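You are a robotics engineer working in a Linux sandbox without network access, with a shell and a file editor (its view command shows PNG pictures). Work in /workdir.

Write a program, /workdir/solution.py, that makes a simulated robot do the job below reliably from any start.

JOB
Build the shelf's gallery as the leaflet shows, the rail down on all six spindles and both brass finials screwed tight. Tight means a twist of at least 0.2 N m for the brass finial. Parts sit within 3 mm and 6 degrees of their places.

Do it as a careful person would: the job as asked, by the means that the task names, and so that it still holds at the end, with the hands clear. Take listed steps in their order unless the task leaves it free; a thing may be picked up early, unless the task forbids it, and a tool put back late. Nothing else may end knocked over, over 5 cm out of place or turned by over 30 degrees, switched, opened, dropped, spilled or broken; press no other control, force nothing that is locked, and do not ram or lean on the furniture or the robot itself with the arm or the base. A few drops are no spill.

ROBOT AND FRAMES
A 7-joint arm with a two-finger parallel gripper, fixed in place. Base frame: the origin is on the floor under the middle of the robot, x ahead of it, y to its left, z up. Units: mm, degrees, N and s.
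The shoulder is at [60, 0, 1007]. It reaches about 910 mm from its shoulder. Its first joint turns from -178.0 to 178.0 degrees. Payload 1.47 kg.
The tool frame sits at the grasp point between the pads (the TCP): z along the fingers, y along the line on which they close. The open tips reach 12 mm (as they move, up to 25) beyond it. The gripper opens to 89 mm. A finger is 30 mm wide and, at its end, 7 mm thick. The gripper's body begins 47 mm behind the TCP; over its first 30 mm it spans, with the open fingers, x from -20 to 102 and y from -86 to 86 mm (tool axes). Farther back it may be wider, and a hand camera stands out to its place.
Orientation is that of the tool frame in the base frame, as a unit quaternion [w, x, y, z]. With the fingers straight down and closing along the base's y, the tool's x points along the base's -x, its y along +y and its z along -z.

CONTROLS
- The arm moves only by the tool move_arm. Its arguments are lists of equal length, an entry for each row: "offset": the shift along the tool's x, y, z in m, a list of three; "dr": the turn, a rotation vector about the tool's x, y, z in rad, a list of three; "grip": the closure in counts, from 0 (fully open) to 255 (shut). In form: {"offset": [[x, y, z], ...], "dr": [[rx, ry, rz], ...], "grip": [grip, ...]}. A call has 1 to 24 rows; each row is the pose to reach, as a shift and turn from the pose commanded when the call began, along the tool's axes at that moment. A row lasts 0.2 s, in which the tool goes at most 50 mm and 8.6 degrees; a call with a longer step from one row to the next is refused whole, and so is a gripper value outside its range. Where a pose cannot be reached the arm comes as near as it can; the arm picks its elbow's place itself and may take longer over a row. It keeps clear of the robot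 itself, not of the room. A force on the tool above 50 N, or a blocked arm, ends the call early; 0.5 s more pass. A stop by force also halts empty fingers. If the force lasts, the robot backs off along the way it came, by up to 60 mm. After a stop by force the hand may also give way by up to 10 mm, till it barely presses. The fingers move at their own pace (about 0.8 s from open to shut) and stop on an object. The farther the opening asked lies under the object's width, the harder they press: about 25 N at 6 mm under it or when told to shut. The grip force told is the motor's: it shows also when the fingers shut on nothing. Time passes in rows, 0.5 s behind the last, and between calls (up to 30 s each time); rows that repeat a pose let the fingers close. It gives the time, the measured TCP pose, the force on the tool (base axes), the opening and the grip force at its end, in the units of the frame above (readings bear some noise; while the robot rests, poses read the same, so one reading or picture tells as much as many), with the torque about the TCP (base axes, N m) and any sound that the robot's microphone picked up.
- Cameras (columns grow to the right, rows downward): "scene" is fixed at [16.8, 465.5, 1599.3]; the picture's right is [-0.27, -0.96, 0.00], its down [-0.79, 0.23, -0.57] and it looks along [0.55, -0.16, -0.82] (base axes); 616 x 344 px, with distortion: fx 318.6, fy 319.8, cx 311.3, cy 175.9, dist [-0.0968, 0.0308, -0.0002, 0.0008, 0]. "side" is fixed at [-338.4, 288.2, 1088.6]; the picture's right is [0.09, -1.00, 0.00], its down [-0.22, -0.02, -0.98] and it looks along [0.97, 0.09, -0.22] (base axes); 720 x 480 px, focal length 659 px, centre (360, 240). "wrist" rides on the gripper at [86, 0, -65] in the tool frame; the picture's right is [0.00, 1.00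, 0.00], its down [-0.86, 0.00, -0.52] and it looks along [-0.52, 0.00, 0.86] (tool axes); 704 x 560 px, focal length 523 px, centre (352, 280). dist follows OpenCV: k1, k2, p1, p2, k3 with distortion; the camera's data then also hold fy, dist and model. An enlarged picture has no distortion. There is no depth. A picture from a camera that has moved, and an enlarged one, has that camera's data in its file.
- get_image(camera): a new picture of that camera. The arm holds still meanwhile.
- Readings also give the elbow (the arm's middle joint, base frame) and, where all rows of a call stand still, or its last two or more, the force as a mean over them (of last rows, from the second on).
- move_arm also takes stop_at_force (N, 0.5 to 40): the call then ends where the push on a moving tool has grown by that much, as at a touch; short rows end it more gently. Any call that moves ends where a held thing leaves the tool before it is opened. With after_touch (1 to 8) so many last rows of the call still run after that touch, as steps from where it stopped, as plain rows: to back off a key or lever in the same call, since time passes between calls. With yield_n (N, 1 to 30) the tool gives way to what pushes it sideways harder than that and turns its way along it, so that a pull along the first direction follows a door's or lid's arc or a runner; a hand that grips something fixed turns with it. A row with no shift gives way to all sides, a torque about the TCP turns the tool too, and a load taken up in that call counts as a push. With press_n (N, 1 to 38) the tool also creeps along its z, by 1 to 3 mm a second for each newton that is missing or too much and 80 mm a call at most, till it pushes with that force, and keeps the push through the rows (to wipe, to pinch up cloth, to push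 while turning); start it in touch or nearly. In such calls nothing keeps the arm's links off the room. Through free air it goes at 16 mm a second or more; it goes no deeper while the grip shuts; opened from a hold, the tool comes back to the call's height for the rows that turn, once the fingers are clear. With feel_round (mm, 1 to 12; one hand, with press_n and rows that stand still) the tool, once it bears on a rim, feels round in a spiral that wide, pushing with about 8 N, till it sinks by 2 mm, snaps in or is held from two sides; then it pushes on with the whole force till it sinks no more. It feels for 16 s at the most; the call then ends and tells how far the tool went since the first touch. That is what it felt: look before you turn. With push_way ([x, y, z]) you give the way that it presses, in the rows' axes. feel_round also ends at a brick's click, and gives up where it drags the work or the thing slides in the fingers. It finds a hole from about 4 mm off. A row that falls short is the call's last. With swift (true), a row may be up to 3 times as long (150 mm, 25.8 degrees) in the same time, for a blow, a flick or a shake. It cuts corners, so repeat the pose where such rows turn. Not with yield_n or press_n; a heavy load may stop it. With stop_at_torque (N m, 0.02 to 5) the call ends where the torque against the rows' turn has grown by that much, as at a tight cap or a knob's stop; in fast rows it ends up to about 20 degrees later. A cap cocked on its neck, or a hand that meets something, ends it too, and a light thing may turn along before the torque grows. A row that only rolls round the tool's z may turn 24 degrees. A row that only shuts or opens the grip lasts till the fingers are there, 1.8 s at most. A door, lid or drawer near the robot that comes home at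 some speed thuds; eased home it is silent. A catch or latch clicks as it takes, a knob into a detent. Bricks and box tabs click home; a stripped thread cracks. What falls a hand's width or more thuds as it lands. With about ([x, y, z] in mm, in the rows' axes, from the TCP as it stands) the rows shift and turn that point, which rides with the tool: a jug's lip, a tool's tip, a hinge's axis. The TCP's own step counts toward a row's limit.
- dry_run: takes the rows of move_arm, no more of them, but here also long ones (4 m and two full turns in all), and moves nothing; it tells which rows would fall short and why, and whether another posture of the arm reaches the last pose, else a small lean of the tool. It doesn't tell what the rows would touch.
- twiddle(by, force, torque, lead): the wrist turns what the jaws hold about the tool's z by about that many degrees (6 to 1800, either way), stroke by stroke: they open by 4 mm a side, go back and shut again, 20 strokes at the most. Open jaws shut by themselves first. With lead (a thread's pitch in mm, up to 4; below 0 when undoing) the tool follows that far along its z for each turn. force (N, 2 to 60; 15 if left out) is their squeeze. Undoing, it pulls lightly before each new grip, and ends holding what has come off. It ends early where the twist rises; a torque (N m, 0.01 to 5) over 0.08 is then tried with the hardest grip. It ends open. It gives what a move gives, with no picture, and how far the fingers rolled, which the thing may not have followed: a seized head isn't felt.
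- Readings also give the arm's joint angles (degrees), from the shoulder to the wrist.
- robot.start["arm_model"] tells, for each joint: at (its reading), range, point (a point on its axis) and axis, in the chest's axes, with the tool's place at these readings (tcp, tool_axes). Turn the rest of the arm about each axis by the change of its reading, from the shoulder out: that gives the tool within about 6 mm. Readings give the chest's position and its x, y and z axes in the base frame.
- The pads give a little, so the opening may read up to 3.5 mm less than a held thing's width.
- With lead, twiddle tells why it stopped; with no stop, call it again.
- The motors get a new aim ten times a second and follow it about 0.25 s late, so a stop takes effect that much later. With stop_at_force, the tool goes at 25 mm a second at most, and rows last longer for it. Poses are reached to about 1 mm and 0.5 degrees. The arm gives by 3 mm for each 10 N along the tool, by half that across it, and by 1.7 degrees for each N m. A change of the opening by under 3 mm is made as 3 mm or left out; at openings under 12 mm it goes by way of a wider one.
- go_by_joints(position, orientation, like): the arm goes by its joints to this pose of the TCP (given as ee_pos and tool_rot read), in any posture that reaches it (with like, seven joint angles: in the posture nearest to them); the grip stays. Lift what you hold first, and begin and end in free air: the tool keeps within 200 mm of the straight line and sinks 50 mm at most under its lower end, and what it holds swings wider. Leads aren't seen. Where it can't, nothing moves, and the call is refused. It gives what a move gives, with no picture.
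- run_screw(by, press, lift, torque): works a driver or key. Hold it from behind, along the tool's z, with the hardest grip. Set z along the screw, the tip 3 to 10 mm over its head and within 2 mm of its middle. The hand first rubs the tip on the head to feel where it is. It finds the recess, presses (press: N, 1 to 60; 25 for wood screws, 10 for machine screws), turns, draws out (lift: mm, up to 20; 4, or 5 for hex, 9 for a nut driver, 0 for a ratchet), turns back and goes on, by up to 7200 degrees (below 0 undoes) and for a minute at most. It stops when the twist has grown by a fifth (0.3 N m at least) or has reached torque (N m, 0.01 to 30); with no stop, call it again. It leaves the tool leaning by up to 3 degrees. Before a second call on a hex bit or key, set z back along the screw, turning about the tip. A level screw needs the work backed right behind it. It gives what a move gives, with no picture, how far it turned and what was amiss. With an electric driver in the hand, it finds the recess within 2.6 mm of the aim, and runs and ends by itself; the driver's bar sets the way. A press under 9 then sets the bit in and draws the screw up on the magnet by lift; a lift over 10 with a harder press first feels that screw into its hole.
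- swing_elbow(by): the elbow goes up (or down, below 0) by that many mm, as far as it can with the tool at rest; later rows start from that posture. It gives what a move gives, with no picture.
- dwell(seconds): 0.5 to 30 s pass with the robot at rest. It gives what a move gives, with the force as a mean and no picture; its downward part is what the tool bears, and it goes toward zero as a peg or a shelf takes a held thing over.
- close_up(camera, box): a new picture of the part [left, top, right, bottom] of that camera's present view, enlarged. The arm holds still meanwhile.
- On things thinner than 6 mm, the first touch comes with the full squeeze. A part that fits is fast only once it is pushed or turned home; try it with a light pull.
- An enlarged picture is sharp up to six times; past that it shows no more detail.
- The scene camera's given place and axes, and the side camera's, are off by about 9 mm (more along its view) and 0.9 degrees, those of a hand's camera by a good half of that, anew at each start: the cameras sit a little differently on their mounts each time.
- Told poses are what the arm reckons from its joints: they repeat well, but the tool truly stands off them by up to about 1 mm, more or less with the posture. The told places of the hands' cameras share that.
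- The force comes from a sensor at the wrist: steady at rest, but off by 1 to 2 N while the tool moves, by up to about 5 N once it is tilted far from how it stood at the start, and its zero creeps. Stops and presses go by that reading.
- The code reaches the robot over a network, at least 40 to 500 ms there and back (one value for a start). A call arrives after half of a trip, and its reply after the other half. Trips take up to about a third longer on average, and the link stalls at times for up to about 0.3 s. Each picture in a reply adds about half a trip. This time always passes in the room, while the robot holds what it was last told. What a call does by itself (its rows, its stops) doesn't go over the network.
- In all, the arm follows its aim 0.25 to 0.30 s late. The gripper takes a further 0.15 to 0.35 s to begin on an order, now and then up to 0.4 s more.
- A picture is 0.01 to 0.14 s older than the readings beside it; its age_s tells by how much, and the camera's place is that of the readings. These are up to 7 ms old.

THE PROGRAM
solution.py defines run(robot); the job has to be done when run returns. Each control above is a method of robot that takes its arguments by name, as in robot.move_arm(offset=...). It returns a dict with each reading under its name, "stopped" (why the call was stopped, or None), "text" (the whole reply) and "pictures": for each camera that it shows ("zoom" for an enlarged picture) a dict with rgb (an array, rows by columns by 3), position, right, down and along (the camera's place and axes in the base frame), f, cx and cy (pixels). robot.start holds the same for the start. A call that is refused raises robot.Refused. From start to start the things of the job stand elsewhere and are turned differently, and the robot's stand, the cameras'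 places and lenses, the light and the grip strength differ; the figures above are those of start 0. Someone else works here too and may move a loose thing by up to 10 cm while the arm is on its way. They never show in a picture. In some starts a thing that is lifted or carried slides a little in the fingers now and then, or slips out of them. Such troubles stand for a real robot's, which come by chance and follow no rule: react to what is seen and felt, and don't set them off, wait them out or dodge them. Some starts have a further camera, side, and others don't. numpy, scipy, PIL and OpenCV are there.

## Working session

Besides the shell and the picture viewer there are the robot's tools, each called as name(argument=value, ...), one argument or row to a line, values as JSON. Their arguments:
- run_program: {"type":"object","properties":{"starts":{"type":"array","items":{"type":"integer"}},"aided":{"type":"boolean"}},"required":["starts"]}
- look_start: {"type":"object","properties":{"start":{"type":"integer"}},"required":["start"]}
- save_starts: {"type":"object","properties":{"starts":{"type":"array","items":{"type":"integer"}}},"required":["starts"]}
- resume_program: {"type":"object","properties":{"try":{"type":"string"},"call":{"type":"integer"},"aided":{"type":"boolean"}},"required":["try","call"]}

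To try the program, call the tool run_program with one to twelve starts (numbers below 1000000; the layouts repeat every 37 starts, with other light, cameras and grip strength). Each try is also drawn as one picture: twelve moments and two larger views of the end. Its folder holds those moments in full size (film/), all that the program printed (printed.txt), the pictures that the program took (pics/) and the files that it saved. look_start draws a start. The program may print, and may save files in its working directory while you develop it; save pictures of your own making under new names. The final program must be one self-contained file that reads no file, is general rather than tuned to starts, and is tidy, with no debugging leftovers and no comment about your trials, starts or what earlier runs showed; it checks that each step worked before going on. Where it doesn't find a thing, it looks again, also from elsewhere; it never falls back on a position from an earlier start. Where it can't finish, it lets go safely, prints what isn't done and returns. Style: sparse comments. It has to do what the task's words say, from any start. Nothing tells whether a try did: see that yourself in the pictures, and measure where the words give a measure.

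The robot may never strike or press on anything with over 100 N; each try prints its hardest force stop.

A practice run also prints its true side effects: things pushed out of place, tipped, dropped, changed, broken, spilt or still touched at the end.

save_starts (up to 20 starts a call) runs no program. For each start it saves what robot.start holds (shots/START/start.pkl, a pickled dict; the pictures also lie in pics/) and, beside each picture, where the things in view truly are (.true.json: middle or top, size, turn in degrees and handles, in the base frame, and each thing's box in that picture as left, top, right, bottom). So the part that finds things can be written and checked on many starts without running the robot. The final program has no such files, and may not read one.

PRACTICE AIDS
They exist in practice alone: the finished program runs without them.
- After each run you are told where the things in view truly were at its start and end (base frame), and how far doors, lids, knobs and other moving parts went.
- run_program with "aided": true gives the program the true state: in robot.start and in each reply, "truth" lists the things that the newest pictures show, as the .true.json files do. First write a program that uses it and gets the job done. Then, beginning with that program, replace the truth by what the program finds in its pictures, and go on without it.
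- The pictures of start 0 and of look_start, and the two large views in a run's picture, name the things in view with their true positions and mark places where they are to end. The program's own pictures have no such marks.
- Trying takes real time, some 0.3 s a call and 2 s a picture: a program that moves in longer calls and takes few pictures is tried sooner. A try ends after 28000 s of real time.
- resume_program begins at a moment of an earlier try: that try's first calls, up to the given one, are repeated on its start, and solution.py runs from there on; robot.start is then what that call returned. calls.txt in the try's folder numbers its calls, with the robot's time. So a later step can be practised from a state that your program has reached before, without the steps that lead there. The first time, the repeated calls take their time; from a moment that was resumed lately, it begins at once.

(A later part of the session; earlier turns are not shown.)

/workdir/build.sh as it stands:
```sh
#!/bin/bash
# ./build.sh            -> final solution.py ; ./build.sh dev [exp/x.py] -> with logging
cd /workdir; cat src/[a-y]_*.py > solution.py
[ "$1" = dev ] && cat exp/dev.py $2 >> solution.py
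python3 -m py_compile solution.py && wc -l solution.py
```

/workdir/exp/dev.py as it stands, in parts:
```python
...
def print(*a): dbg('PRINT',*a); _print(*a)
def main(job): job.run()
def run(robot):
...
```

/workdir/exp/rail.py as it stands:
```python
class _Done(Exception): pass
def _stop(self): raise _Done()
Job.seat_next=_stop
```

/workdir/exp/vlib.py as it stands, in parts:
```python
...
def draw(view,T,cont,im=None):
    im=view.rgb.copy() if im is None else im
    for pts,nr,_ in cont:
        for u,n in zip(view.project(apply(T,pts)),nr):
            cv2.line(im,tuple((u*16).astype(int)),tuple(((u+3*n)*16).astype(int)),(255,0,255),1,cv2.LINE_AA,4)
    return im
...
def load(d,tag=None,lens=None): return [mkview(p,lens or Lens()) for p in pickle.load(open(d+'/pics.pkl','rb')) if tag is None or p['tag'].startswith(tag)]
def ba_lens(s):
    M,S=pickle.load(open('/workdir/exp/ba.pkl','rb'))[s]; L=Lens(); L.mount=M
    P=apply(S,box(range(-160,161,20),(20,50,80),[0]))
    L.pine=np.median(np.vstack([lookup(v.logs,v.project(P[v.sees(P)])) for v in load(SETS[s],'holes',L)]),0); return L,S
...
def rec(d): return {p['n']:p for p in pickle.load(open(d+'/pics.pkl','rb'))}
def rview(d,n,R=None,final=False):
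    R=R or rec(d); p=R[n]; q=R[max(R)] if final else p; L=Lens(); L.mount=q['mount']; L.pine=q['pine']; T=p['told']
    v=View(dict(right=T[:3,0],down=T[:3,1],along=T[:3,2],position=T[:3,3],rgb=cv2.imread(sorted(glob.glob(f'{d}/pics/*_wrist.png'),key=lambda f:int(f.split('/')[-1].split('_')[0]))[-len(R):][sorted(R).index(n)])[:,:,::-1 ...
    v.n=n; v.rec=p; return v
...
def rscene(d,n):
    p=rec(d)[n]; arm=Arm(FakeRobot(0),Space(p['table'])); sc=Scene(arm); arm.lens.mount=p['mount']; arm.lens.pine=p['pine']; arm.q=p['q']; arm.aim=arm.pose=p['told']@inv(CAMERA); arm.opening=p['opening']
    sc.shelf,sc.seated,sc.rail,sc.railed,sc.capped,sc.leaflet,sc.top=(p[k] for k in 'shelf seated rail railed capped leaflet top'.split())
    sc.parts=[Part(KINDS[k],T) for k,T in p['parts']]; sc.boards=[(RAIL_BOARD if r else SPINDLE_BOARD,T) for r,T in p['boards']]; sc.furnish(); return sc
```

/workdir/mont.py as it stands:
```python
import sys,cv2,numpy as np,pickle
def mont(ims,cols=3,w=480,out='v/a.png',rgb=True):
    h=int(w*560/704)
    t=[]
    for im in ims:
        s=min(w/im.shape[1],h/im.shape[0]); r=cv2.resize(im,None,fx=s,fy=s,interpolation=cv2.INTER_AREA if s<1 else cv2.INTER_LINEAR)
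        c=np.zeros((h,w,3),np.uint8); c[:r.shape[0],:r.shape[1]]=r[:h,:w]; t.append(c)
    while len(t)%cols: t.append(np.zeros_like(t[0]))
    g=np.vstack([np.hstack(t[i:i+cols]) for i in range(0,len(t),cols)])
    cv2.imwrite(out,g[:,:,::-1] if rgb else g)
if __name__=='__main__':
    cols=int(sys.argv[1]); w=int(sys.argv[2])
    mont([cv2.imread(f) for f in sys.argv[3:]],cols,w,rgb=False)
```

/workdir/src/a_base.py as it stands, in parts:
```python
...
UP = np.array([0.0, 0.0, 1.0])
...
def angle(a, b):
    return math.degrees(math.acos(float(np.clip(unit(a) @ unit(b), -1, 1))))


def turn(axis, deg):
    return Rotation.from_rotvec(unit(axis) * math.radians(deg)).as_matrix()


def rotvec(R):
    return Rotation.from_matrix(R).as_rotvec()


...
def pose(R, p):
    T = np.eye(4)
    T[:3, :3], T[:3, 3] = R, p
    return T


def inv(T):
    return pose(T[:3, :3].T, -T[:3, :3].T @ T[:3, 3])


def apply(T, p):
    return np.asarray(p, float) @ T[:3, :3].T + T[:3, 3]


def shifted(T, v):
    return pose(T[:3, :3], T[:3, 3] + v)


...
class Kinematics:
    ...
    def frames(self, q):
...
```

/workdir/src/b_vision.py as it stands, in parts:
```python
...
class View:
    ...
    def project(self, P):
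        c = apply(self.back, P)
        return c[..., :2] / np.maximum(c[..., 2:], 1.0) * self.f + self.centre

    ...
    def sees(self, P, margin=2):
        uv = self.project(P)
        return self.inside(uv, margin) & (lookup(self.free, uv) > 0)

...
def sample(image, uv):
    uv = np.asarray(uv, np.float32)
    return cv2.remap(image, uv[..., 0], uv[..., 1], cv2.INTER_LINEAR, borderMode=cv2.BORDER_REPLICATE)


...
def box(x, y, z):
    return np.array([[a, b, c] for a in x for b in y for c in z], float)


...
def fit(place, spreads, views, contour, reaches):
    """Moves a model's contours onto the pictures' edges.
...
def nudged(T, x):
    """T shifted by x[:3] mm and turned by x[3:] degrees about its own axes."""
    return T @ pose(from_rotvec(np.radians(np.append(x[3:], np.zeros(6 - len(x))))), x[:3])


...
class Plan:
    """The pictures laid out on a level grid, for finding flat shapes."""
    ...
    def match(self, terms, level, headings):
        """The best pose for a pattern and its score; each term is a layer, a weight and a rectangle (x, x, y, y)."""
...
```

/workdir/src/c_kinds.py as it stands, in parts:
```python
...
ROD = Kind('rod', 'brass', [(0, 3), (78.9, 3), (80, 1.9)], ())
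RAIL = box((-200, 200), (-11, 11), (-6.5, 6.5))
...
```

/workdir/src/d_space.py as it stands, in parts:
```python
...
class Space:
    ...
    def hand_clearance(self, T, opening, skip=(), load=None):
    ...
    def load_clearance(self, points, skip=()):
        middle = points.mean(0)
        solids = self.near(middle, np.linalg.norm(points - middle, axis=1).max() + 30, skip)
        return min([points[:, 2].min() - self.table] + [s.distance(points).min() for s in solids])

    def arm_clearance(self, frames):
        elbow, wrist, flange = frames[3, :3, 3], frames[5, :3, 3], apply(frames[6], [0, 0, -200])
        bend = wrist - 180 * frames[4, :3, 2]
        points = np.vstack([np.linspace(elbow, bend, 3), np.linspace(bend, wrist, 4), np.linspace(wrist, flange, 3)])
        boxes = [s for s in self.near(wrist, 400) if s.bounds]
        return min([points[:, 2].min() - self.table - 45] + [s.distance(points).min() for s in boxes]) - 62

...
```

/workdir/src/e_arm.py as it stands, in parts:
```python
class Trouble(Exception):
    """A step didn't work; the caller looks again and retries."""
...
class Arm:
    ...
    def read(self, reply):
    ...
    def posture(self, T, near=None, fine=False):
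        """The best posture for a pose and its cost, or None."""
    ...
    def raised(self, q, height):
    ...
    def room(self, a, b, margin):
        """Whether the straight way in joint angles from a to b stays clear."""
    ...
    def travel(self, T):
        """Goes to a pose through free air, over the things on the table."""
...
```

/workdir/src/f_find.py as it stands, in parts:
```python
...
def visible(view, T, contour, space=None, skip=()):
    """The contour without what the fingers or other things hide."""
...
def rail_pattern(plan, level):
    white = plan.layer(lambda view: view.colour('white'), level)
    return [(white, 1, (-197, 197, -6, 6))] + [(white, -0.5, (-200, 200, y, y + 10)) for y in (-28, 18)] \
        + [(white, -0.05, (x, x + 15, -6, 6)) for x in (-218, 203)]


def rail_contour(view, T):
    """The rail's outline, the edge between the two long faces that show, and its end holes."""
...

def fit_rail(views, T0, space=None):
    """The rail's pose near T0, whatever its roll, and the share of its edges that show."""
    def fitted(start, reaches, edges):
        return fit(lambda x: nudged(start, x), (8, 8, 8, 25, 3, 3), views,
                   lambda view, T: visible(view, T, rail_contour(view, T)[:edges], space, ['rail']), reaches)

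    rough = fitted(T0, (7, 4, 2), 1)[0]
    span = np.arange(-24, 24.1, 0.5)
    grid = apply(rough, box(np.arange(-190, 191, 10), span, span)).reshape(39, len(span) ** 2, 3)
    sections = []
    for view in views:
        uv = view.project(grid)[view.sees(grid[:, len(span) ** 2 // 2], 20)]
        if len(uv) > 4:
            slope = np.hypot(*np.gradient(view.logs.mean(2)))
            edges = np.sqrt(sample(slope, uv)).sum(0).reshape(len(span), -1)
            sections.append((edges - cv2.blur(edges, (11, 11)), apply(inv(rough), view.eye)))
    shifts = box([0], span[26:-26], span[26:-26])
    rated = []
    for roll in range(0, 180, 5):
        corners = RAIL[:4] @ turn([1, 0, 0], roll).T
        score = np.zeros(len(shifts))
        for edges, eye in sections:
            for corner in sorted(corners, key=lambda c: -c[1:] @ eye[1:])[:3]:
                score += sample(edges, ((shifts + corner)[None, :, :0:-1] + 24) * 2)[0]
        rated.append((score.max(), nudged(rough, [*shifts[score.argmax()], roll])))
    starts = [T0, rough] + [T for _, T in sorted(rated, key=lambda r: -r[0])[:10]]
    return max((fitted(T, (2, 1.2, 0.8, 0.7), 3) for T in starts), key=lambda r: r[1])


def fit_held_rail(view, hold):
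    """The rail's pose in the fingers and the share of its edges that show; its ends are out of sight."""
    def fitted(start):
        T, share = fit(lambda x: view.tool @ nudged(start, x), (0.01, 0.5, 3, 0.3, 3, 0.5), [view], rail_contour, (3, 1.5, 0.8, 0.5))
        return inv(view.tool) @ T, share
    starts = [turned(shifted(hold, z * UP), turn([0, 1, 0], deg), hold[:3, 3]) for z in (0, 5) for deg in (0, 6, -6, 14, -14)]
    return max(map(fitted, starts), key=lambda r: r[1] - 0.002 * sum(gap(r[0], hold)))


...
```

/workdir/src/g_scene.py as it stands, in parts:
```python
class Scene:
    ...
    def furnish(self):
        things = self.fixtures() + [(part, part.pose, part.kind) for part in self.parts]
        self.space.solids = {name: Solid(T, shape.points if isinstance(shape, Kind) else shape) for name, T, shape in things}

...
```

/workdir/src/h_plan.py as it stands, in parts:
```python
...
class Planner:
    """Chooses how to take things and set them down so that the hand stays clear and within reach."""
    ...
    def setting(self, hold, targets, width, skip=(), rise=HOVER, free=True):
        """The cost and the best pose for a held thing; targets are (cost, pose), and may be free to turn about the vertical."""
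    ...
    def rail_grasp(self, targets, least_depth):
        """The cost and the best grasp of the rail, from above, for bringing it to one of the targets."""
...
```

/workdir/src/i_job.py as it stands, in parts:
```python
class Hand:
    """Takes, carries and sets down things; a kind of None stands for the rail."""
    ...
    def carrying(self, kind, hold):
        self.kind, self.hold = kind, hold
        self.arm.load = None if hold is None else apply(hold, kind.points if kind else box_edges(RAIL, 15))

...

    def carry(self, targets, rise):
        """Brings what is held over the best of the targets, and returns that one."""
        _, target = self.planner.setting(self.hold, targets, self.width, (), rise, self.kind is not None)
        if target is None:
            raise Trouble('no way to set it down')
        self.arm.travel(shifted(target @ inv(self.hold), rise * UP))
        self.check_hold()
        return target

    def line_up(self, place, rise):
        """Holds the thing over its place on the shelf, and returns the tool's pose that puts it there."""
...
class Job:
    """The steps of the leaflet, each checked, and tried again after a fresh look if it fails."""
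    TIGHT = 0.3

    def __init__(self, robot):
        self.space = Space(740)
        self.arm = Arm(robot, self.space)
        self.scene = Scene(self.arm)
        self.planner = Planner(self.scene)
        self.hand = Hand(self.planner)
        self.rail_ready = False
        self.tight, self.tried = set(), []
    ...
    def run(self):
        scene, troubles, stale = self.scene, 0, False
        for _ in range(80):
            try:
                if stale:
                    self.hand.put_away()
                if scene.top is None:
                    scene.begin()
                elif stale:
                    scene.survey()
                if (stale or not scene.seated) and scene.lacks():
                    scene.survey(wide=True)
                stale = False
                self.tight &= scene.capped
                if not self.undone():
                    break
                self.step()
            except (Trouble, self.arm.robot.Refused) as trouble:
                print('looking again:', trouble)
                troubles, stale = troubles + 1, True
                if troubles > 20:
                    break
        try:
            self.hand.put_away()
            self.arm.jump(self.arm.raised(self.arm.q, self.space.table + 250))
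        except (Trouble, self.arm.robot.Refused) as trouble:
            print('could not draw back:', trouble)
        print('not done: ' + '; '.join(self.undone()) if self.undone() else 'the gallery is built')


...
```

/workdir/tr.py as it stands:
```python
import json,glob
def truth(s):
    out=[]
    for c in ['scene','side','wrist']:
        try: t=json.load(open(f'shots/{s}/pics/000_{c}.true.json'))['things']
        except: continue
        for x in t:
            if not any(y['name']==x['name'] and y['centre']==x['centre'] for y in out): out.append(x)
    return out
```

```bash
cd /workdir && W=170 ./lg 021_start29 | head -50; echo ......; W=170 ./lg 021_start36 | head -30
```

```text
< calibrate (T[-1.1  3.3 -6.4] z[-0.01 -0.01  1.  ] T[445.1 294.9 760.9] z[0. 0. 1.] 0.40)  
< fit_rail (T[379.1 133.8 745. ] z[0. 0. 1.] 0.96)  
< take_stock None table 738.9 rail T[379.1 133.8 745. ] z[0. 0. 1.] boards 3 leaflet True parts green spindle@[276.5 510.4 787.7]/0 green spindle@[665.5  21.7 787.1]/1 po
> handle_rail
< fit_rail (T[378.8 133.3 745.9] z[0.01 0.01 1.  ] 0.90)  
< inspect_rail None T[378.8 133.3 745.9] z[-0.01 -0.01 -1.  ] 15s
< rail_grasp (inf None)  
< rail_grasp (473.76 G(psi-180 lean1 x-50 z27 open36.00000000004084 w22))  
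#40 2  p [438.9   2.6 901.4] F [ 0.   0.5 -0.2] w 35.6 
hover fit share 1.00 d [ 0.   -0.19 -0.5 ] r [ 0.01 -0.03  0.1 ] [43]
#44 1  p [413.4  97.5 827.6] F [-0.1  0.1  0. ] w 35.6 
#45 16 {'sf': 4.0} p [412.8  96.3 773.7] F [ 0.   0.2 -0.1] w 35.6 
#46 2  p [412.7  96.3 773.8] F [-0.4  0.5  0.7] w 22.0 
#47 8  p [412.8  96.7 829.6] F [-0.1  0.2 -0.6] w 22.0 
> lay_rail list48
! land no clear way for the arm
! lay_rail no clear way for the arm
! handle_rail no clear way for the arm
PRINT looking again: no clear way for the arm
> put_away
#48 13 {'sf': 4} p [412.8  96.7 883.2] F [ 0.1  0.4 -0.7] w 22.0 
! land no clear way for the arm
#49 24 {'sf': 2.5} p [413.   96.6 773.9] F [ 0.1  0.1 -0.5] w 22.0 
#50 4 {'sf': 2.5} p [413.3  96.7 773.8] F [-0.6  0.   0.8] w 22.0 stopped in row 2: TOUCH
#51 2  p [413.2  96.6 773.8] F [-0.2  0.1 -0.2] w 29.2 
#52 13 {'sf': 8} p [413.7  97.2 828.8] F [-0.2  0.5 -0.1] w 29.2 
> survey
< track_shelf True share 0.77 d [-0.32  0.92 -0.11] r [0.   0.   0.09] [55, 57, 59] 
< audit None seated [] railed False capped set() 
< fit_rail (T[379.1 133.8 743.6] z[0.01 0.01 1.  ] 0.96)  
< take_stock None table 738.9 rail T[379.1 133.8 743.6] z[0.01 0.01 1.  ] boards 3 leaflet True parts green spindle@[665.8  21.7 786.2]/0 green spindle@[276.4 510.7 786
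> handle_rail
< fit_rail (T[378.8 133.4 745.7] z[0.01 0.01 1.  ] 0.88)  
< inspect_rail None T[378.8 133.4 745.7] z[-0.01 -0.01 -1.  ] 20s
< rail_grasp (inf None)  
< rail_grasp (477.37 G(psi-180 lean1 x-50 z27 open36.00000000004084 w22))  
#80 2  p [249.6 207.9 900.6] F [-0.2  0.5  0. ] w 36.0 
hover fit share 1.00 d [ 0.   -0.28 -0.52] r [ 0.01 -0.03  0.16] [83]
#84 1  p [413.6  97.9 828.1] F [0.  0.4 0.2] w 36.0 
#85 16 {'sf': 4.0} p [412.9  96.8 773.6] F [-0.4  0.1  0.1] w 36.0 
#86 2  p [412.7  96.7 773.8] F [ 0.  -0.1  1.1] w 22.0 
#87 8  p [413.4  96.8 791.4] F [-0.4  0.   0. ] w 0.0 stopped in row 5: the held thing left the tool; the commanded pose is now the measured one
! handle_rail it slipped out of the fingers
PRINT looking again: it slipped out of the fingers
> put_away
#88 2  p [413.3  96.6 791.2] F [-0.1  0.3 -0.2] w 28.8 
#89 13 {'sf': 8} p [413.9  97.2 846.6] F [ 0.1  0.3 -0.1] w 28.8 
> survey
< track_shelf True share 0.82 d [ 0.18 -0.18  0.24] r [ 0.    0.   -0.01] [92, 94, 96] 
< audit None seated [] railed False capped set() 
......
< calibrate (T[ 0.8 -2.1 -4.6] z[-0.01 -0.    1.  ] T[449.7 377.5 761.7] z[0. 0. 1.] 0.41)  
< fit_rail (T[369.9 206.7 746.4] z[-0.   -0.01  1.  ] 0.91)  3s
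< take_stock None table 739.7 rail T[369.9 206.7 746.4] z[-0.   -0.01  1.  ] boards 3 leaflet True parts green spindle@[213.  543.4 787.8]/0 green spindle@[665.3  91.5 78
> handle_rail
< fit_rail (T[369.8 206.8 746.4] z[0. 0. 1.] 0.95)  
< inspect_rail None T[369.8 206.8 746.4] z[-0. -0. -1.] 17s
< rail_grasp (inf None)  
< rail_grasp (431.42 G(psi-180 lean0 x-25 z24 open28.000000000040846 w22))  
#42 2  p [439.6  84.4 906.5] F [0.3 0.7 0.1] w 28.1 
hover fit share 1.00 d [ 0.    0.18 -0.27] r [-0.   -0.    0.03] [45]
#46 1  p [388.6 190.4 825.7] F [-0.1  0.3  0. ] w 28.1 
#47 16 {'sf': 4.0} p [388.7 190.9 770.4] F [0.3 0.6 0.4] w 28.1 
#48 2  p [388.7 190.9 770.6] F [-0.1  0.4  0.4] w 22.1 
#49 8  p [388.4 190.7 825.5] F [ 0.   0.2 -0.9] w 22.1 
> lay_rail list48
! land no clear way for the arm
! lay_rail no clear way for the arm
! handle_rail no clear way for the arm
PRINT looking again: no clear way for the arm
> put_away
#50 13 {'sf': 4} p [388.8 190.3 881.6] F [-0.1  0.  -0.6] w 22.1 
! land no clear way for the arm
#51 24 {'sf': 2.5} p [389.  190.3 771.5] F [-0.3  0.2 -0.4] w 22.1 
#52 4 {'sf': 2.5} p [389.  190.1 770.6] F [-0.1  0.  -0.2] w 22.1 stopped in row 3: TOUCH
#53 2  p [389.  190.4 770.8] F [0.  0.1 0.1] w 29.7 
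#54 13 {'sf': 8} p [389.1 190.7 825. ] F [0.1 0.2 0. ] w 29.7 
> survey
< track_shelf True share 0.88 d [ 0.25 -0.22 -0.11] r [0.   0.   0.04] [57, 59, 61] 
< audit None seated [] railed False capped set() 
< fit_rail (T[370.5 206.  747.4] z[0.   0.01 1.  ] 0.97)  
```

```bash
cd /workdir && cat > exp/x.py <<'EOF'
exec(open('exp/vlib.py').read())
for run,n in (('runs/021_start29',43),('runs/021_start36',45)):
    sc=rscene(run,n); arm=sc.arm; pl=Planner(sc); sp=sc.space
    beds=pl.beds(sc.rail)
    c,g=pl.rail_grasp(beds,3)
    h=Hand(pl); h.width=22; arm.opening=22; h.carrying(None,g.hold); sc.rail=None; sc.furnish()
    arm.aim=arm.pose=shifted(g.tool,55*UP); arm.q=arm.posture(arm.aim,fine=True)[0]
    c,t=pl.setting(g.hold,beds,22,(),30,False)
    T=shifted(t@inv(g.hold),30*UP)
    goal=arm.posture(T,fine=True)[0]
    print(c,'tool',T[:3,3],T[:3,2],T[:3,0],'q',arm.q,'goal',goal)
    F=arm.model.frames(goal)[0]
    print('clear',sp.hand_clearance(T,22,load=arm.load),sp.arm_clearance(F))
    for height in (80,100,120,150,200,290):
        a,b=(arm.raised(q,sp.table+height) for q in (arm.q,goal))
        print(height,arm.room(arm.q,a,12),arm.room(b,goal,12),arm.room(a,b,12),a,b)
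EOF
python3 exp/x.py
```

```text
343.07557848480667 tool [452.36 228.86 817.67] [ 0.58  0.63 -0.52] [ 0.74 -0.68  0.  ] q [ 15.52  -5.24  -0.02 148.36  -0.59  37.51  63.  ] goal [ 28.4    5.49  -4.78 151.74 146.24  39.11 -75.  ]
clear 6.787216129861066 74.8220714713608
80 True False False [ 15.87  -8.79  -0.36 147.02  -0.61  42.41  63.  ] [ 20.4   -2.08   4.54 152.09 142.4   32.76 -69.  ]
100 True False False [ 16.01 -11.34  -0.48 145.65  -0.63  46.32  63.  ] [ 32.29  -5.78  -6.59 151.89 140.06  29.05 -66.  ]
120 True False True [ 16.11 -13.59  -0.56 144.06  -0.64  50.17  63.  ] [ 27.44  -9.27  -0.79 151.8  136.7   26.27 -61.  ]
150 True False True [ 16.23 -16.39  -0.65 141.24  -0.65  55.79  63.  ] [ 31.28 -14.12  -3.11 151.23 131.12  21.43 -54.  ]
200 True False True [ 16.39 -19.62  -0.74 135.5   -0.67  64.75  63.  ] [ 35.55 -21.29  -4.38 150.36 117.44  14.5  -38.  ]
290 True False True [ 16.7  -21.38  -0.91 122.2   -0.7   79.81  63.  ] [ 28.79 -32.14   2.87 150.68  78.2   15.02   5.  ]
372.31083381331945 tool [440.42 332.84 819.57] [ 0.54  0.54 -0.64] [ 0.71 -0.71  0.  ] q [ 32.32  -2.55  -2.21 146.08  -0.34  36.8   72.  ] goal [ 37.85  23.28  -0.3  152.13  -8.1  -45.46  91.  ]
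clear 5.656619281264466 73.43268847932495
80 True False True [ 31.28  -6.08  -1.15 144.82  -0.34  41.6   72.  ] [ 36.81  15.97   0.43 153.67  -9.2  -39.74  92.  ]
100 True False False [ 31.07  -8.61  -0.93 143.53  -0.34  45.41  72.  ] [ 38.28  11.38  -1.57 154.25 -11.17 -35.87  94.  ]
120 True False True [ 30.97 -10.84  -0.83 142.    -0.34  49.18  72.  ] [ 35.62   6.9    0.79 154.57 -12.43 -31.75  95.  ]
150 True False True [ 30.91 -13.67  -0.74 139.3   -0.34  54.71  72.  ] [ 45.17   0.65 -10.11 154.26 -18.01 -25.59 100.  ]
200 True False True [ 30.89 -16.99  -0.69 133.74  -0.34  63.58  72.  ] [ 64.1   -9.96 -25.88 153.34  -8.71 -14.13  91.  ]
290 True False True [ 30.98 -19.01  -0.7  120.7   -0.34  78.64  72.  ] [ 55.9  -21.55 -16.08 146.58  -8.13   4.41  91.  ]
```

```bash
cd /workdir && for s in 29 36; do grep -c "left the tool" runs/021_start$s/log.txt; grep -c "> lay_rail" runs/021_start$s/log.txt; done; W=170 ./lg 021_start12 | head -60; sed -n 1,12p runs/021_start29/printed.txt
```

```text
1
20
0
21
< calibrate (T[-4.5  7.3  0.2] z[ 0. -0.  1.] T[503.5 299.4 762.5] z[0. 0. 1.] 0.35)  
< fit_rail (T[371.9 149.5 745.8] z[-0.16 -0.15  0.98] 0.50)  
< take_stock None table 740.5 rail T[371.9 149.5 745.8] z[-0.16 -0.15  0.98] boards 3 leaflet True parts green spindle@[703.6 -16.  789.3]/0 post@[214.1 617.6 750.6]/90 g
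> handle_rail
< fit_rail (T[379.7 153.2 756.2] z[ 0.69  0.73 -0.02] 0.52)  
! inspect_rail the rail is not where it was
! handle_rail the rail is not where it was
PRINT looking again: the rail is not where it was
> put_away
> survey
< track_shelf True share 0.72 d [-0.24  0.22  0.12] r [0.   0.   0.12] [41, 43, 45] 
< audit None seated [] railed False capped set() 
< fit_rail (T[380.7 154.  761.1] z[-0.67 -0.75  0.  ] 0.60)  
< take_stock None table 740.5 rail T[380.7 154.  761.1] z[-0.67 -0.75  0.  ] boards 3 leaflet True parts green spindle@[703.7 -15.8 788.9]/1 green spindle@[245.  440.6 
> handle_rail
< fit_rail (T[378.8 155.2 758.1] z[-0.34 -0.31  0.89] 0.53)  
! inspect_rail the rail is not where it was
! handle_rail the rail is not where it was
PRINT looking again: the rail is not where it was
> put_away
> survey
< track_shelf True share 0.77 d [ 0.05  0.   -0.17] r [ 0.    0.   -0.02] [67, 69, 71] 
< audit None seated [] railed False capped set() 
< fit_rail (T[373.  149.9 747.2] z[0.03 0.03 1.  ] 0.37)  
< take_stock None table 740.5 rail None boards 3 leaflet True parts green spindle@[703.8 -15.7 788.6]/0 green spindle@[244.8 440.3 787. ]/1 post@[214.3 617.2 751.4]/91 
> survey
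< track_shelf True share 0.61 d [ 0.14 -0.08 -0.11] r [ 0.    0.   -0.01] [85, 87, 89] 
< audit None seated [] railed False capped set() 
< fit_rail (T[376.9 151.7 750.7] z[ 0.7   0.72 -0.  ] 0.91)  
< take_stock None table 740.5 rail T[376.9 151.7 750.7] z[ 0.7   0.72 -0.  ] boards 3 leaflet True parts green spindle@[245.2 440.4 787.3]/1 green spindle@[704.1 -15.7 
> handle_rail
< fit_rail (T[377.8 151.2 751.7] z[ 0.7   0.72 -0.01] 0.96)  
< inspect_rail None T[377.8 151.2 751.7] z[-0.7  -0.72  0.01] 26s
< rail_grasp (inf None)  
< rail_grasp (285.44 G(psi-180 lean0 x-25 z28 open27.000000000103682 w13))  
#128 2  p [434.6  19.4 909.7] F [-0.2 -0.1  0.2] w 27.8 
hover fit share 1.00 d [ 0.   -1.35  0.38] r [-0.06  0.01 -0.07] [131]
#132 1  p [395.3 135.  834.8] F [0.2 0.1 0.5] w 27.8 
#133 16 {'sf': 4.0} p [395.4 133.8 781.4] F [-0.2  0.2  0.4] w 27.8 
#134 2  p [395.3 133.8 781.4] F [-0.2 -0.1  0.6] w 12.9 
#135 8  p [395.6 133.3 837.1] F [ 0.2 -0.1 -0.3] w 12.9 
> lay_rail list16
REFUSED go_by_joints it found no way there; nothing moved [ 20.43  18.08   9.34 135.81 -30.9  -14.39 -73.  ] [512.97 342.73 854.87] [ 19.1 -26.4   6.  141.4 -16.9 -
< measure_hold False share 0.52 d [-0.    0.03 -0.38] r [-0.    0.06  0.02] [141] 
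#142 1  p [513.1 342.6 825.2] F [-1.3 -0.5 -1.3] w 12.9 
#143 14 {'sf': 2.5} p [513.4 342.5 799.2] F [-1.8 -0.5 -0.3] w 13.3 stopped in row 10: TOUCH
< land 1.58  18s
#144 2  p [512.9 342.3 799.3] F [-1.6 -0.7 -1.1] w 17.8 
#145 10 {'sf': 6} p [503.  332.9 799.7] F [-1.3 -0.9 -0.9] w 17.8 
#146 2  p [502.9 333.  799.6] F [-1.4 -0.7 -0.7] w 20.4 
#147 4  p [477.7 307.8 840.5] F [-1.9 -0.5 -1.2] w 20.4 
> survey
< track_shelf True share 0.66 d [ 0.01 -0.06 -0.18] r [ 0.    0.   -0.04] [150, 152, 154] 
< audit None seated [] railed False capped set() 
< fit_rail (T[537.4 335.6 770. ] z[0.03 0.03 1.  ] 0.81)  
< take_stock None table 740.5 rail T[537.4 335.6 770. ] z[0.03 0.03 1.  ] boards 3 leaflet True parts green spindle@[703.4 -15.7 789.3]/1 green spindle@[245.1 440.2 7
> handle_rail
< fit_rail (T[537.5 335.7 769.1] z[-0.01 -0.01  1.  ] 0.84)  
< inspect_rail None T[537.5 335.7 769.1] z[-0.01 -0.01  1.  ] 18s
< rail_grasp (40.28 G(psi0 lean1 x0 z21 open36.0 w22))  
looking again: no clear way for the arm
looking again: it slipped out of the fingers
looking again: no clear way for the arm
looking again: no clear way for the arm
looking again: no clear way for the arm
looking again: no clear way for the arm
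looking again: no clear way for the arm
looking again: no clear way for the arm
looking again: no clear way for the arm
looking again: no clear way for the arm
looking again: no clear way for the arm
looking again: no clear way for the arm
```

```bash
cd /workdir && cat > exp/x.py <<'EOF'
exec(open('exp/vlib.py').read())
d='runs/021_start12'; R=rec(d); print(sorted(R)[:45])
T=R[131]['rail']
ims=[]
for n in [n for n in sorted(R) if 30<n<40]:
    v=rview(d,n,R); 
    im=draw(v,T,rail_contour(v,T)); cv2.imwrite(f'v/t{n}.png',im[:,:,::-1]); ims.append(f'v/t{n}.png')
print(ims)
EOF
python3 exp/x.py; cat mont.py; python3 mont.py 2 700 $(ls v/t3[0-9].png | tail -4)
```

```text
[3, 5, 7, 9, 11, 13, 15, 17, 19, 21, 23, 25, 27, 29, 31, 33, 35, 37, 39, 41, 43, 45, 47, 49, 51, 53, 55, 57, 59, 61, 63, 65, 67, 69, 71, 73, 75, 77, 79, 81, 83, 85, 87, 89, 91]
['v/t31.png', 'v/t33.png', 'v/t35.png', 'v/t37.png', 'v/t39.png']
import sys,cv2,numpy as np,pickle
def mont(ims,cols=3,w=480,out='v/a.png',rgb=True):
    h=int(w*560/704)
    t=[]
    for im in ims:
        s=min(w/im.shape[1],h/im.shape[0]); r=cv2.resize(im,None,fx=s,fy=s,interpolation=cv2.INTER_AREA if s<1 else cv2.INTER_LINEAR)
        c=np.zeros((h,w,3),np.uint8); c[:r.shape[0],:r.shape[1]]=r[:h,:w]; t.append(c)
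    while len(t)%cols: t.append(np.zeros_like(t[0]))
    g=np.vstack([np.hstack(t[i:i+cols]) for i in range(0,len(t),cols)])
    cv2.imwrite(out,g[:,:,::-1] if rgb else g)
if __name__=='__main__':
    cols=int(sys.argv[1]); w=int(sys.argv[2])
    mont([cv2.imread(f) for f in sys.argv[3:]],cols,w,rgb=False)
```

View /workdir/v/a.png

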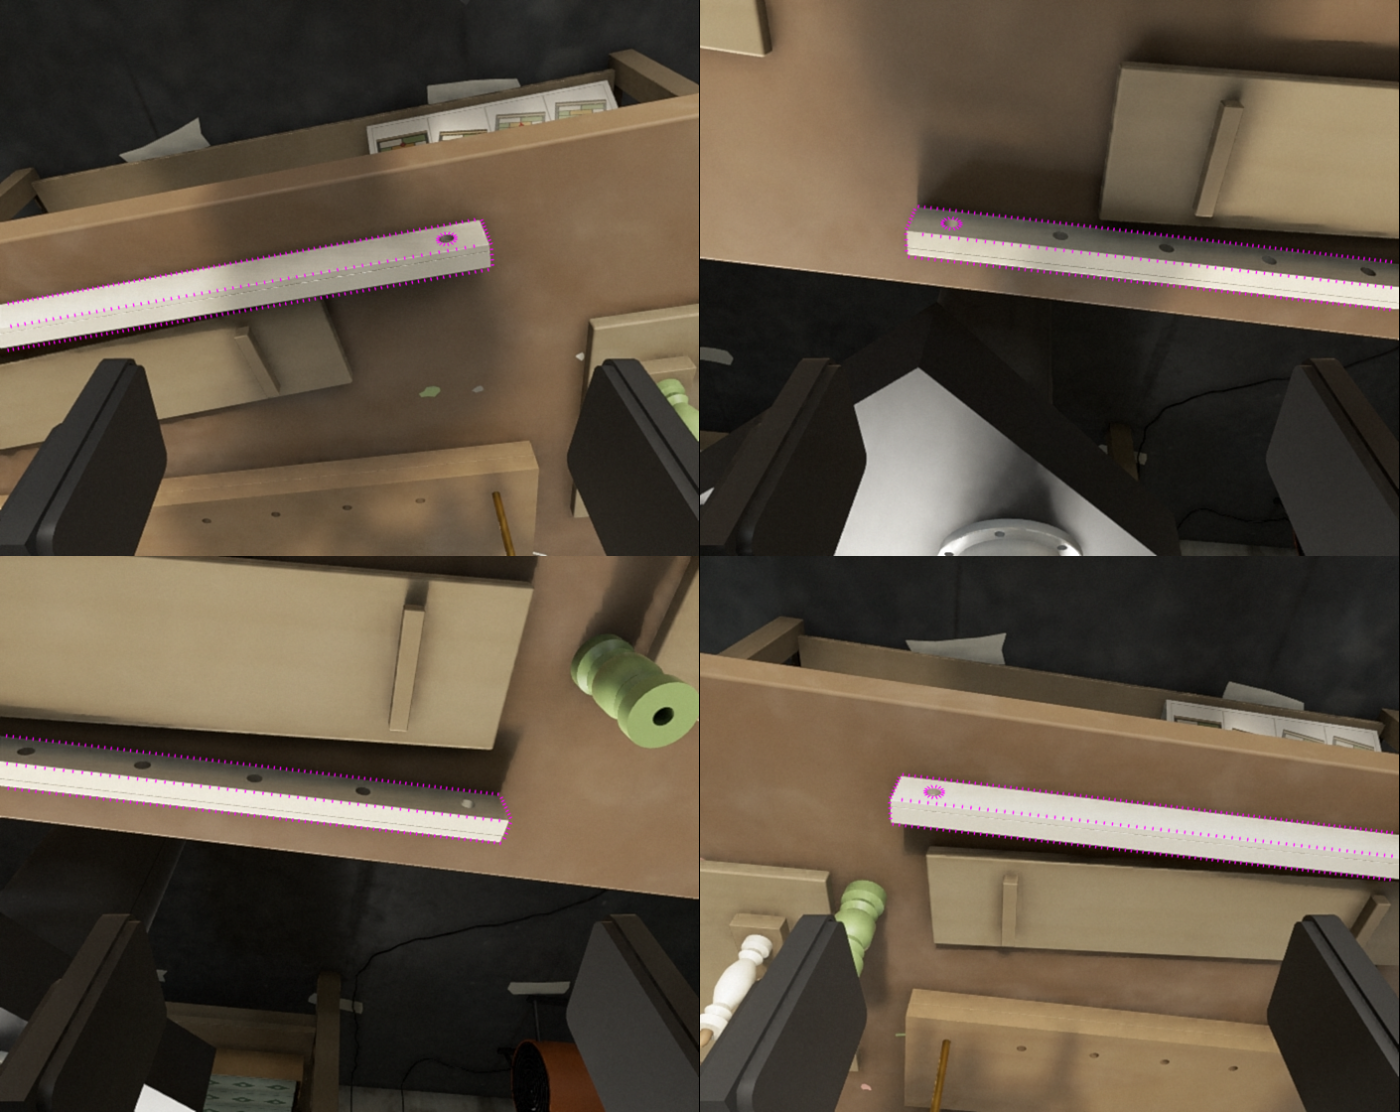

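```bash
cd /workdir && cat > exp/x.py <<'EOF'
exec(open('exp/vlib.py').read())
d='runs/021_start12'; R=rec(d)
Tt=R[131]['rail']
def show(T): 
    D=inv(Tt)@T; 
    if D[0,0]<0: D=D@pose(turn(UP,180),[0,0,0])
    r=np.degrees(rotvec(D[:3,:3])); e=apply(D,[[-200,0,0],[200,0,0]])
    return 'ends %s %s roll %.0f'%(e[0]+[200,0,0],e[1]-[200,0,0],math.degrees(math.atan2(D[2,1],D[1,1]))%180)
for ns in (range(5,22,2),range(41,58,2),range(67,84,2)):
    views=[rview(d,n,R,True) for n in ns]
    plan=Plan(views,740.5)
    ms=[plan.match(rail_pattern(plan,z),z,range(180)) for z in 740.5+np.array([10,28,95])]
    for m in ms: print('  ',m[1],show(m[0]))
    T0=max(ms,key=lambda m:m[1])[0]
    rough=fit(lambda x: nudged(T0, x), (8, 8, 8, 25, 3, 3), views, lambda view, T: visible(view, T, rail_contour(view, T)[:1]), (7,4,2))
    print('rough',show(rough[0]),rough[1])
    t=time.time(); T,s=fit_rail(views,T0); print(show(T),s,time.time()-t)
    print('truth',fit(lambda x: nudged(Tt, x), (8, 8, 8, 25, 3, 3), views, lambda view, T: visible(view, T, rail_contour(view, T)), (2,1.2,.8,.7))[1])
EOF
python3 exp/x.py
```

```text
   0.9693753123283386 ends [0.77 0.63 2.4 ] [0.77 1.84 3.92] roll 90
   0.967518150806427 ends [  2.87 -17.37   1.42] [  2.83 -16.2   -4.04] roll 90
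   0.5698215961456299 ends [ 21.96 -84.42 -17.35] [ 21.77 -83.29 -29.79] roll 90
rough ends [  2.9    0.37 -12.08] [ 2.24 -2.   10.79] roll 66 0.18533333333333332
ends [3.   3.27 4.77] [2.96 8.64 5.84] roll 77 0.502835538752363 1.3871839046478271
truth 0.9233261339092873
   0.9704500436782837 ends [0.77 0.63 1.76] [0.77 1.84 3.28] roll 90
   0.9663253426551819 ends [  2.96 -17.37   0.82] [  2.92 -16.2   -4.64] roll 90
   0.5894058346748352 ends [ 27.85 -84.42 -21.64] [ 27.81 -83.26 -27.1 ] roll 90
rough ends [ 2.49 -8.22 -8.82] [1.92 6.37 6.95] roll 49 0.24861111111111112
ends [  1.5  -32.56 -12.96] [-1.4  12.29  4.41] roll 180 0.6041189931350115 1.0563671588897705
truth 0.952433628318584
   0.969989001750946 ends [1.35 0.63 1.42] [1.35 1.84 2.94] roll 90
   0.9691272377967834 ends [  3.54 -17.37   0.49] [  3.5  -16.2   -4.97] roll 90
   0.5970527529716492 ends [ 28.43 -84.42 -21.97] [ 28.39 -83.26 -27.43] roll 90
rough ends [  2.47  -3.12 -10.35] [1.83 7.16 9.79] roll 65 0.20433017591339647
ends [2.44 5.24 4.45] [2.43 3.75 3.97] roll 92 0.3762677484787018 1.0357682704925537
truth 0.961453744493392
```

```bash
cd /workdir && python3 - <<'EOF'
import re
s=open('src/f_find.py').read()
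a=s.index('def fit_rail(views'); b=s.index('def fit_held_rail')
new='''def rail_sections(views, T):
    """Poses near T, rolled and shifted across, in which the rail's long edges lie on edges in the pictures."""
    span = np.arange(-24, 24.1, 0.5)
    grid = apply(T, box(np.arange(-190, 191, 10), span, span)).reshape(39, len(span) ** 2, 3)
    sections = []
    for view in views:
        uv = view.project(grid)[view.sees(grid[:, len(span) ** 2 // 2], 20)]
        if len(uv) > 4:
            slope = np.hypot(*np.gradient(view.logs.mean(2)))
            edges = np.sqrt(sample(slope, uv)).sum(0).reshape(len(span), -1)
            sections.append((edges - cv2.blur(edges, (11, 11)), apply(inv(T), view.eye)))
    shifts = box([0], span[26:-26], span[26:-26])
    rated = []
    for roll in range(0, 180, 5):
        corners = RAIL[:4] @ turn([1, 0, 0], roll).T
        score = np.zeros(len(shifts))
        for edges, eye in sections:
            for corner in sorted(corners, key=lambda c: -c[1:] @ eye[1:])[:3]:
                score += sample(edges, ((shifts + corner)[None, :, :0:-1] + 24) * 2)[0]
        rated.append((score.max(), nudged(T, [*shifts[score.argmax()], roll])))
    return [T] + [start for _, start in sorted(rated, key=lambda r: -r[0])[:10]]


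def fit_rail(views, T0, space=None):
    """The rail's pose near T0, whatever its roll, and the share of its edges that show."""
    def fitted(start, reaches, edges):
        return fit(lambda x: nudged(start, x), (8, 8, 8, 25, 3, 3), views,
                   lambda view, T: visible(view, T, rail_contour(view, T)[:edges], space, ['rail']), reaches)

    def best_near(*poses):
        return max((fitted(start, (2, 1.2, 0.8, 0.7), 3) for T in poses for start in rail_sections(views, T)), key=lambda r: r[1])

    best = best_near(T0, fitted(T0, (7, 4, 2), 1)[0])
    if best[1] < 0.8:
        best = best_near(best[0], *(nudged(T0, [0, 0, 0, 0, deg]) for deg in (-2, -1, 1, 2)))
    return best


'''
open('src/f_find.py','w').write(s[:a]+new+s[b:])
EOF
cat >> exp/x.py <<'EOF'
views=[rview(d,n,R,True) for n in (33,35,37,39)]
T,s=fit_rail(views,R[33]['rail']); print('inspect',show(T),s)
for st,dd in SETS.items():
    try: L,S=ba_lens(st)
    except Exception as e: print(st,e); continue
    views=load(dd,'survey',L); table=S[2,3]-22
    plan=Plan(views,table)
    T0=max([plan.match(rail_pattern(plan,z),z,range(180)) for z in table+np.array([10,28,95])],key=lambda m:m[1])[0]
    t=time.time(); T,s=fit_rail(views,T0); b=[x for x in truth(st) if x['name']=='gallery rail'][0]
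    print(st,T[:3,3]-b['centre'],'pitch %.1f roll %.0f'%(90-angle(T[:3,0],UP),angle(T[:3,2],UP)),'%.2f %.1fs'%(s,time.time()-t))
EOF
python3 exp/x.py | grep -v "^  "
```

```text
rough ends [  2.9    0.37 -12.08] [ 2.24 -2.   10.79] roll 66 0.18533333333333332
ends [ 1.41 -2.6  -0.11] [1.34 5.15 1.33] roll 180 0.9233261339092873 2.4827351570129395
truth 0.9233261339092873
rough ends [ 2.49 -8.22 -8.82] [1.92 6.37 6.95] roll 49 0.24861111111111112
ends [ 1.63  0.03 -0.04] [1.63 1.58 0.24] roll 180 0.9535398230088495 1.8689587116241455
truth 0.952433628318584
rough ends [  2.47  -3.12 -10.35] [1.83 7.16 9.79] roll 65 0.20433017591339647
ends [1.6  0.27 0.01] [1.6  0.64 0.1 ] roll 180 0.9636563876651982 1.7926509380340576
truth 0.961453744493392
inspect ends [-0.11 -0.31  0.03] [-0.11  0.52  0.11] roll 180 0.8763819095477386
1 [-2.09 -0.69  0.63] pitch -0.0 roll 4 0.86 2.4s
4 [-0.45 -1.27 -0.17] pitch -0.1 roll 28 0.97 2.6s
16 [ 0.34 -0.27  0.93] pitch -0.2 roll 179 0.92 2.2s
20 [-1.19 -1.26  1.08] pitch -2.6 roll 5 0.85 2.4s
26 [ 0.49 -2.24 -0.56] pitch 4.2 roll 4 0.93 2.0s
35 [-0.11  1.24  1.  ] pitch -0.2 roll 179 0.94 2.0s
7 [-1.11  0.7  -0.51] pitch 0.2 roll 179 0.87 2.1s
23 [-0.25 -0.29  0.25] pitch -2.4 roll 150 0.98 2.6s
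36 [ 0.83 -1.33  1.8 ] pitch -0.0 roll 0 0.95 2.4s
19 [-1.15  0.82  0.9 ] pitch -0.0 roll 4 0.84 2.6s
12 [-0.45  2.29 -0.57] pitch 0.1 roll 90 0.97 1.6s
29 [ 0.41 -0.99 -1.07] pitch -0.2 roll 2 0.89 1.9s
```

```bash
cd /workdir && python3 - <<'EOF'
s=open('src/i_job.py').read()
s=s.replace('''    def carry(self, targets, rise):
        """Brings what is held over the best of the targets, and returns that one."""
        _, target = self.planner.setting(self.hold, targets, self.width, (), rise, self.kind is not None)
        if target is None:
            raise Trouble('no way to set it down')
        self.arm.travel(shifted(target @ inv(self.hold), rise * UP))
''','''    def carry(self, targets, rise):
        """Brings what is held over the best of the targets, and returns that one."""
        _, target = self.planner.setting(self.hold, targets, self.width, (), rise, self.kind is not None)
        if target is None:
            raise Trouble('no way to set it down')
        hover = shifted(target @ inv(self.hold), rise * UP)
        if self.kind is None and self.space.load_clearance(apply(hover, self.arm.load)) < 14:
            hover = shifted(hover, max(0, self.scene.shelf[2, 3] + ROD.head + 15 - target[2, 3] - rise) * UP)
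        self.arm.travel(hover)
''')
s=s.replace("    TIGHT = 0.3\n","    TIGHT, PATIENCE = 0.3, 20\n").replace("if troubles > 20:","if troubles > self.PATIENCE:")
open('src/i_job.py','w').write(s)
s=open('exp/dev.py').read()
s=s.replace("def main(job): job.run()","Job.PATIENCE=4\ndef main(job): job.run()")
open('exp/dev.py','w').write(s)
EOF
./build.sh dev exp/rail.py
```

```text
2116 solution.py
```

run_program(
  starts=[29,36],
  aided=true,
)

```text
start 29: the program ran to its end; ended at 271 s after 138 calls; force stops 0; side effects: none; picture: runs/022_start29/film.png
truly, at the start (base frame, mm): pine shelf board middle [468.0, 321.0, 791.0], turned -43.0 degrees; white gallery spindle middle [225.0, 558.0, 787.0], turned -43.0 degrees; green gallery spindle middle [276.0, 510.0, 787.0], turned -43.0 degrees; white gallery spindle middle [266.0, 602.0, 787.0], turned -43.0 degrees; gallery post middle [228.0, 512.0, 777.0], turned 52.0 degrees; white gallery spindle middle [615.0, 71.0, 787.0], turned -45.0 degrees; green gallery spindle middle [665.0, 21.0, 787.0], turned -45.0 degrees; white gallery spindle middle [658.0, 113.0, 787.0], turned -45.0 degrees; gallery post middle [749.0, 193.0, 768.0], turned -134.0 degrees; gallery rail middle [378.0, 134.0, 746.0], turned -47.0 degrees; brass finial middle [222.0, 643.0, 752.0], turned 163.0 degrees; brass finial middle [638.0, -53.0, 752.0], turned -104.0 degrees; baluster board middle [679.0, 85.0, 749.0], turned -45.0 degrees; rail board middle [359.0, 234.0, 748.0], turned -47.0 degrees
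truly, at the end (base frame, mm): pine shelf board middle [469.0, 322.0, 791.0], turned -43.0 degrees; white gallery spindle middle [225.0, 558.0, 787.0], turned -43.0 degrees; green gallery spindle middle [276.0, 510.0, 787.0], turned -43.0 degrees; white gallery spindle middle [266.0, 602.0, 787.0], turned -43.0 degrees; gallery post middle [228.0, 512.0, 777.0], turned 52.0 degrees; white gallery spindle middle [615.0, 71.0, 787.0], turned -45.0 degrees; green gallery spindle middle [665.0, 21.0, 787.0], turned -45.0 degrees; white gallery spindle middle [658.0, 113.0, 787.0], turned -45.0 degrees; gallery post middle [749.0, 193.0, 768.0], turned -134.0 degrees; gallery rail middle [418.0, 269.0, 751.0], turned -41.0 degrees; brass finial middle [222.0, 643.0, 752.0], turned 163.0 degrees; brass finial middle [638.0, -53.0, 752.0], turned -104.0 degrees; baluster board middle [679.0, 85.0, 749.0], turned -45.0 degrees
looking again: it slipped out of the fingers
looking again: no way to take the rail
<run_path>._Done

start 36: the program ran to its end; ended at 917 s after 450 calls; force stops 0; side effects: none; picture: runs/022_start36/film.png
truly, at the start (base frame, mm): pine shelf board middle [474.0, 403.0, 791.0], turned -45.0 degrees; white gallery spindle middle [162.0, 594.0, 787.0], turned -45.0 degrees; green gallery spindle middle [212.0, 545.0, 787.0], turned -45.0 degrees; white gallery spindle middle [205.0, 636.0, 787.0], turned -45.0 degrees; gallery post middle [268.0, 641.0, 777.0], turned 68.0 degrees; white gallery spindle middle [615.0, 142.0, 787.0], turned -45.0 degrees; green gallery spindle middle [665.0, 92.0, 787.0], turned -45.0 degrees; white gallery spindle middle [658.0, 184.0, 787.0], turned -45.0 degrees; gallery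 post middle [779.0, 132.0, 768.0], turned 88.0 degrees; gallery rail middle [369.0, 208.0, 746.0], turned 138.0 degrees; brass finial middle [156.0, 541.0, 761.0], turned 35.0 degrees; brass finial middle [775.0, 195.0, 761.0], turned -21.0 degrees; rail board middle [368.0, 297.0, 748.0], turned -45.0 degrees; spindle board middle [226.0, 608.0, 749.0], turned -45.0 degrees
truly, at the end (base frame, mm): pine shelf board middle [474.0, 404.0, 791.0], turned -45.0 degrees; white gallery spindle middle [162.0, 594.0, 787.0], turned -45.0 degrees; green gallery spindle middle [212.0, 545.0, 787.0], turned -45.0 degrees; white gallery spindle middle [205.0, 636.0, 787.0], turned -45.0 degrees; gallery post middle [268.0, 641.0, 777.0], turned 68.0 degrees; white gallery spindle middle [615.0, 142.0, 787.0], turned -45.0 degrees; green gallery spindle middle [665.0, 92.0, 787.0], turned -45.0 degrees; white gallery spindle middle [658.0, 184.0, 787.0], turned -45.0 degrees; gallery post middle [779.0, 132.0, 768.0], turned 88.0 degrees; gallery rail middle [440.0, 369.0, 768.0], turned 135.0 degrees; brass finial middle [156.0, 541.0, 761.0], turned 35.0 degrees; brass finial middle [775.0, 195.0, 761.0], turned -21.0 degrees; rail board middle [368.0, 297.0, 748.0], turned -45.0 degrees; baluster board middle [679.0, 156.0, 749.0], turned -45.0 degrees; shelf leaflet middle [678.0, 608.0, 873.0], turned -45.0 degrees
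looking again: no clear way for the arm
looking again: no clear way for the arm
looking again: no clear way for the arm
looking again: no clear way for the arm
looking again: no clear way for the arm
not done: post 1 is not in its place; white spindle 2 is not in its place; green spindle 3 is not in its place; white spindle 4 is not in its place; white spindle 5 is not in its place; green spindle 6 is not in its place; white spindle 7 is not in its place; post 8 is not in its place; the rail is not down; finial 1 is not tight; finial 2 is not tight
```

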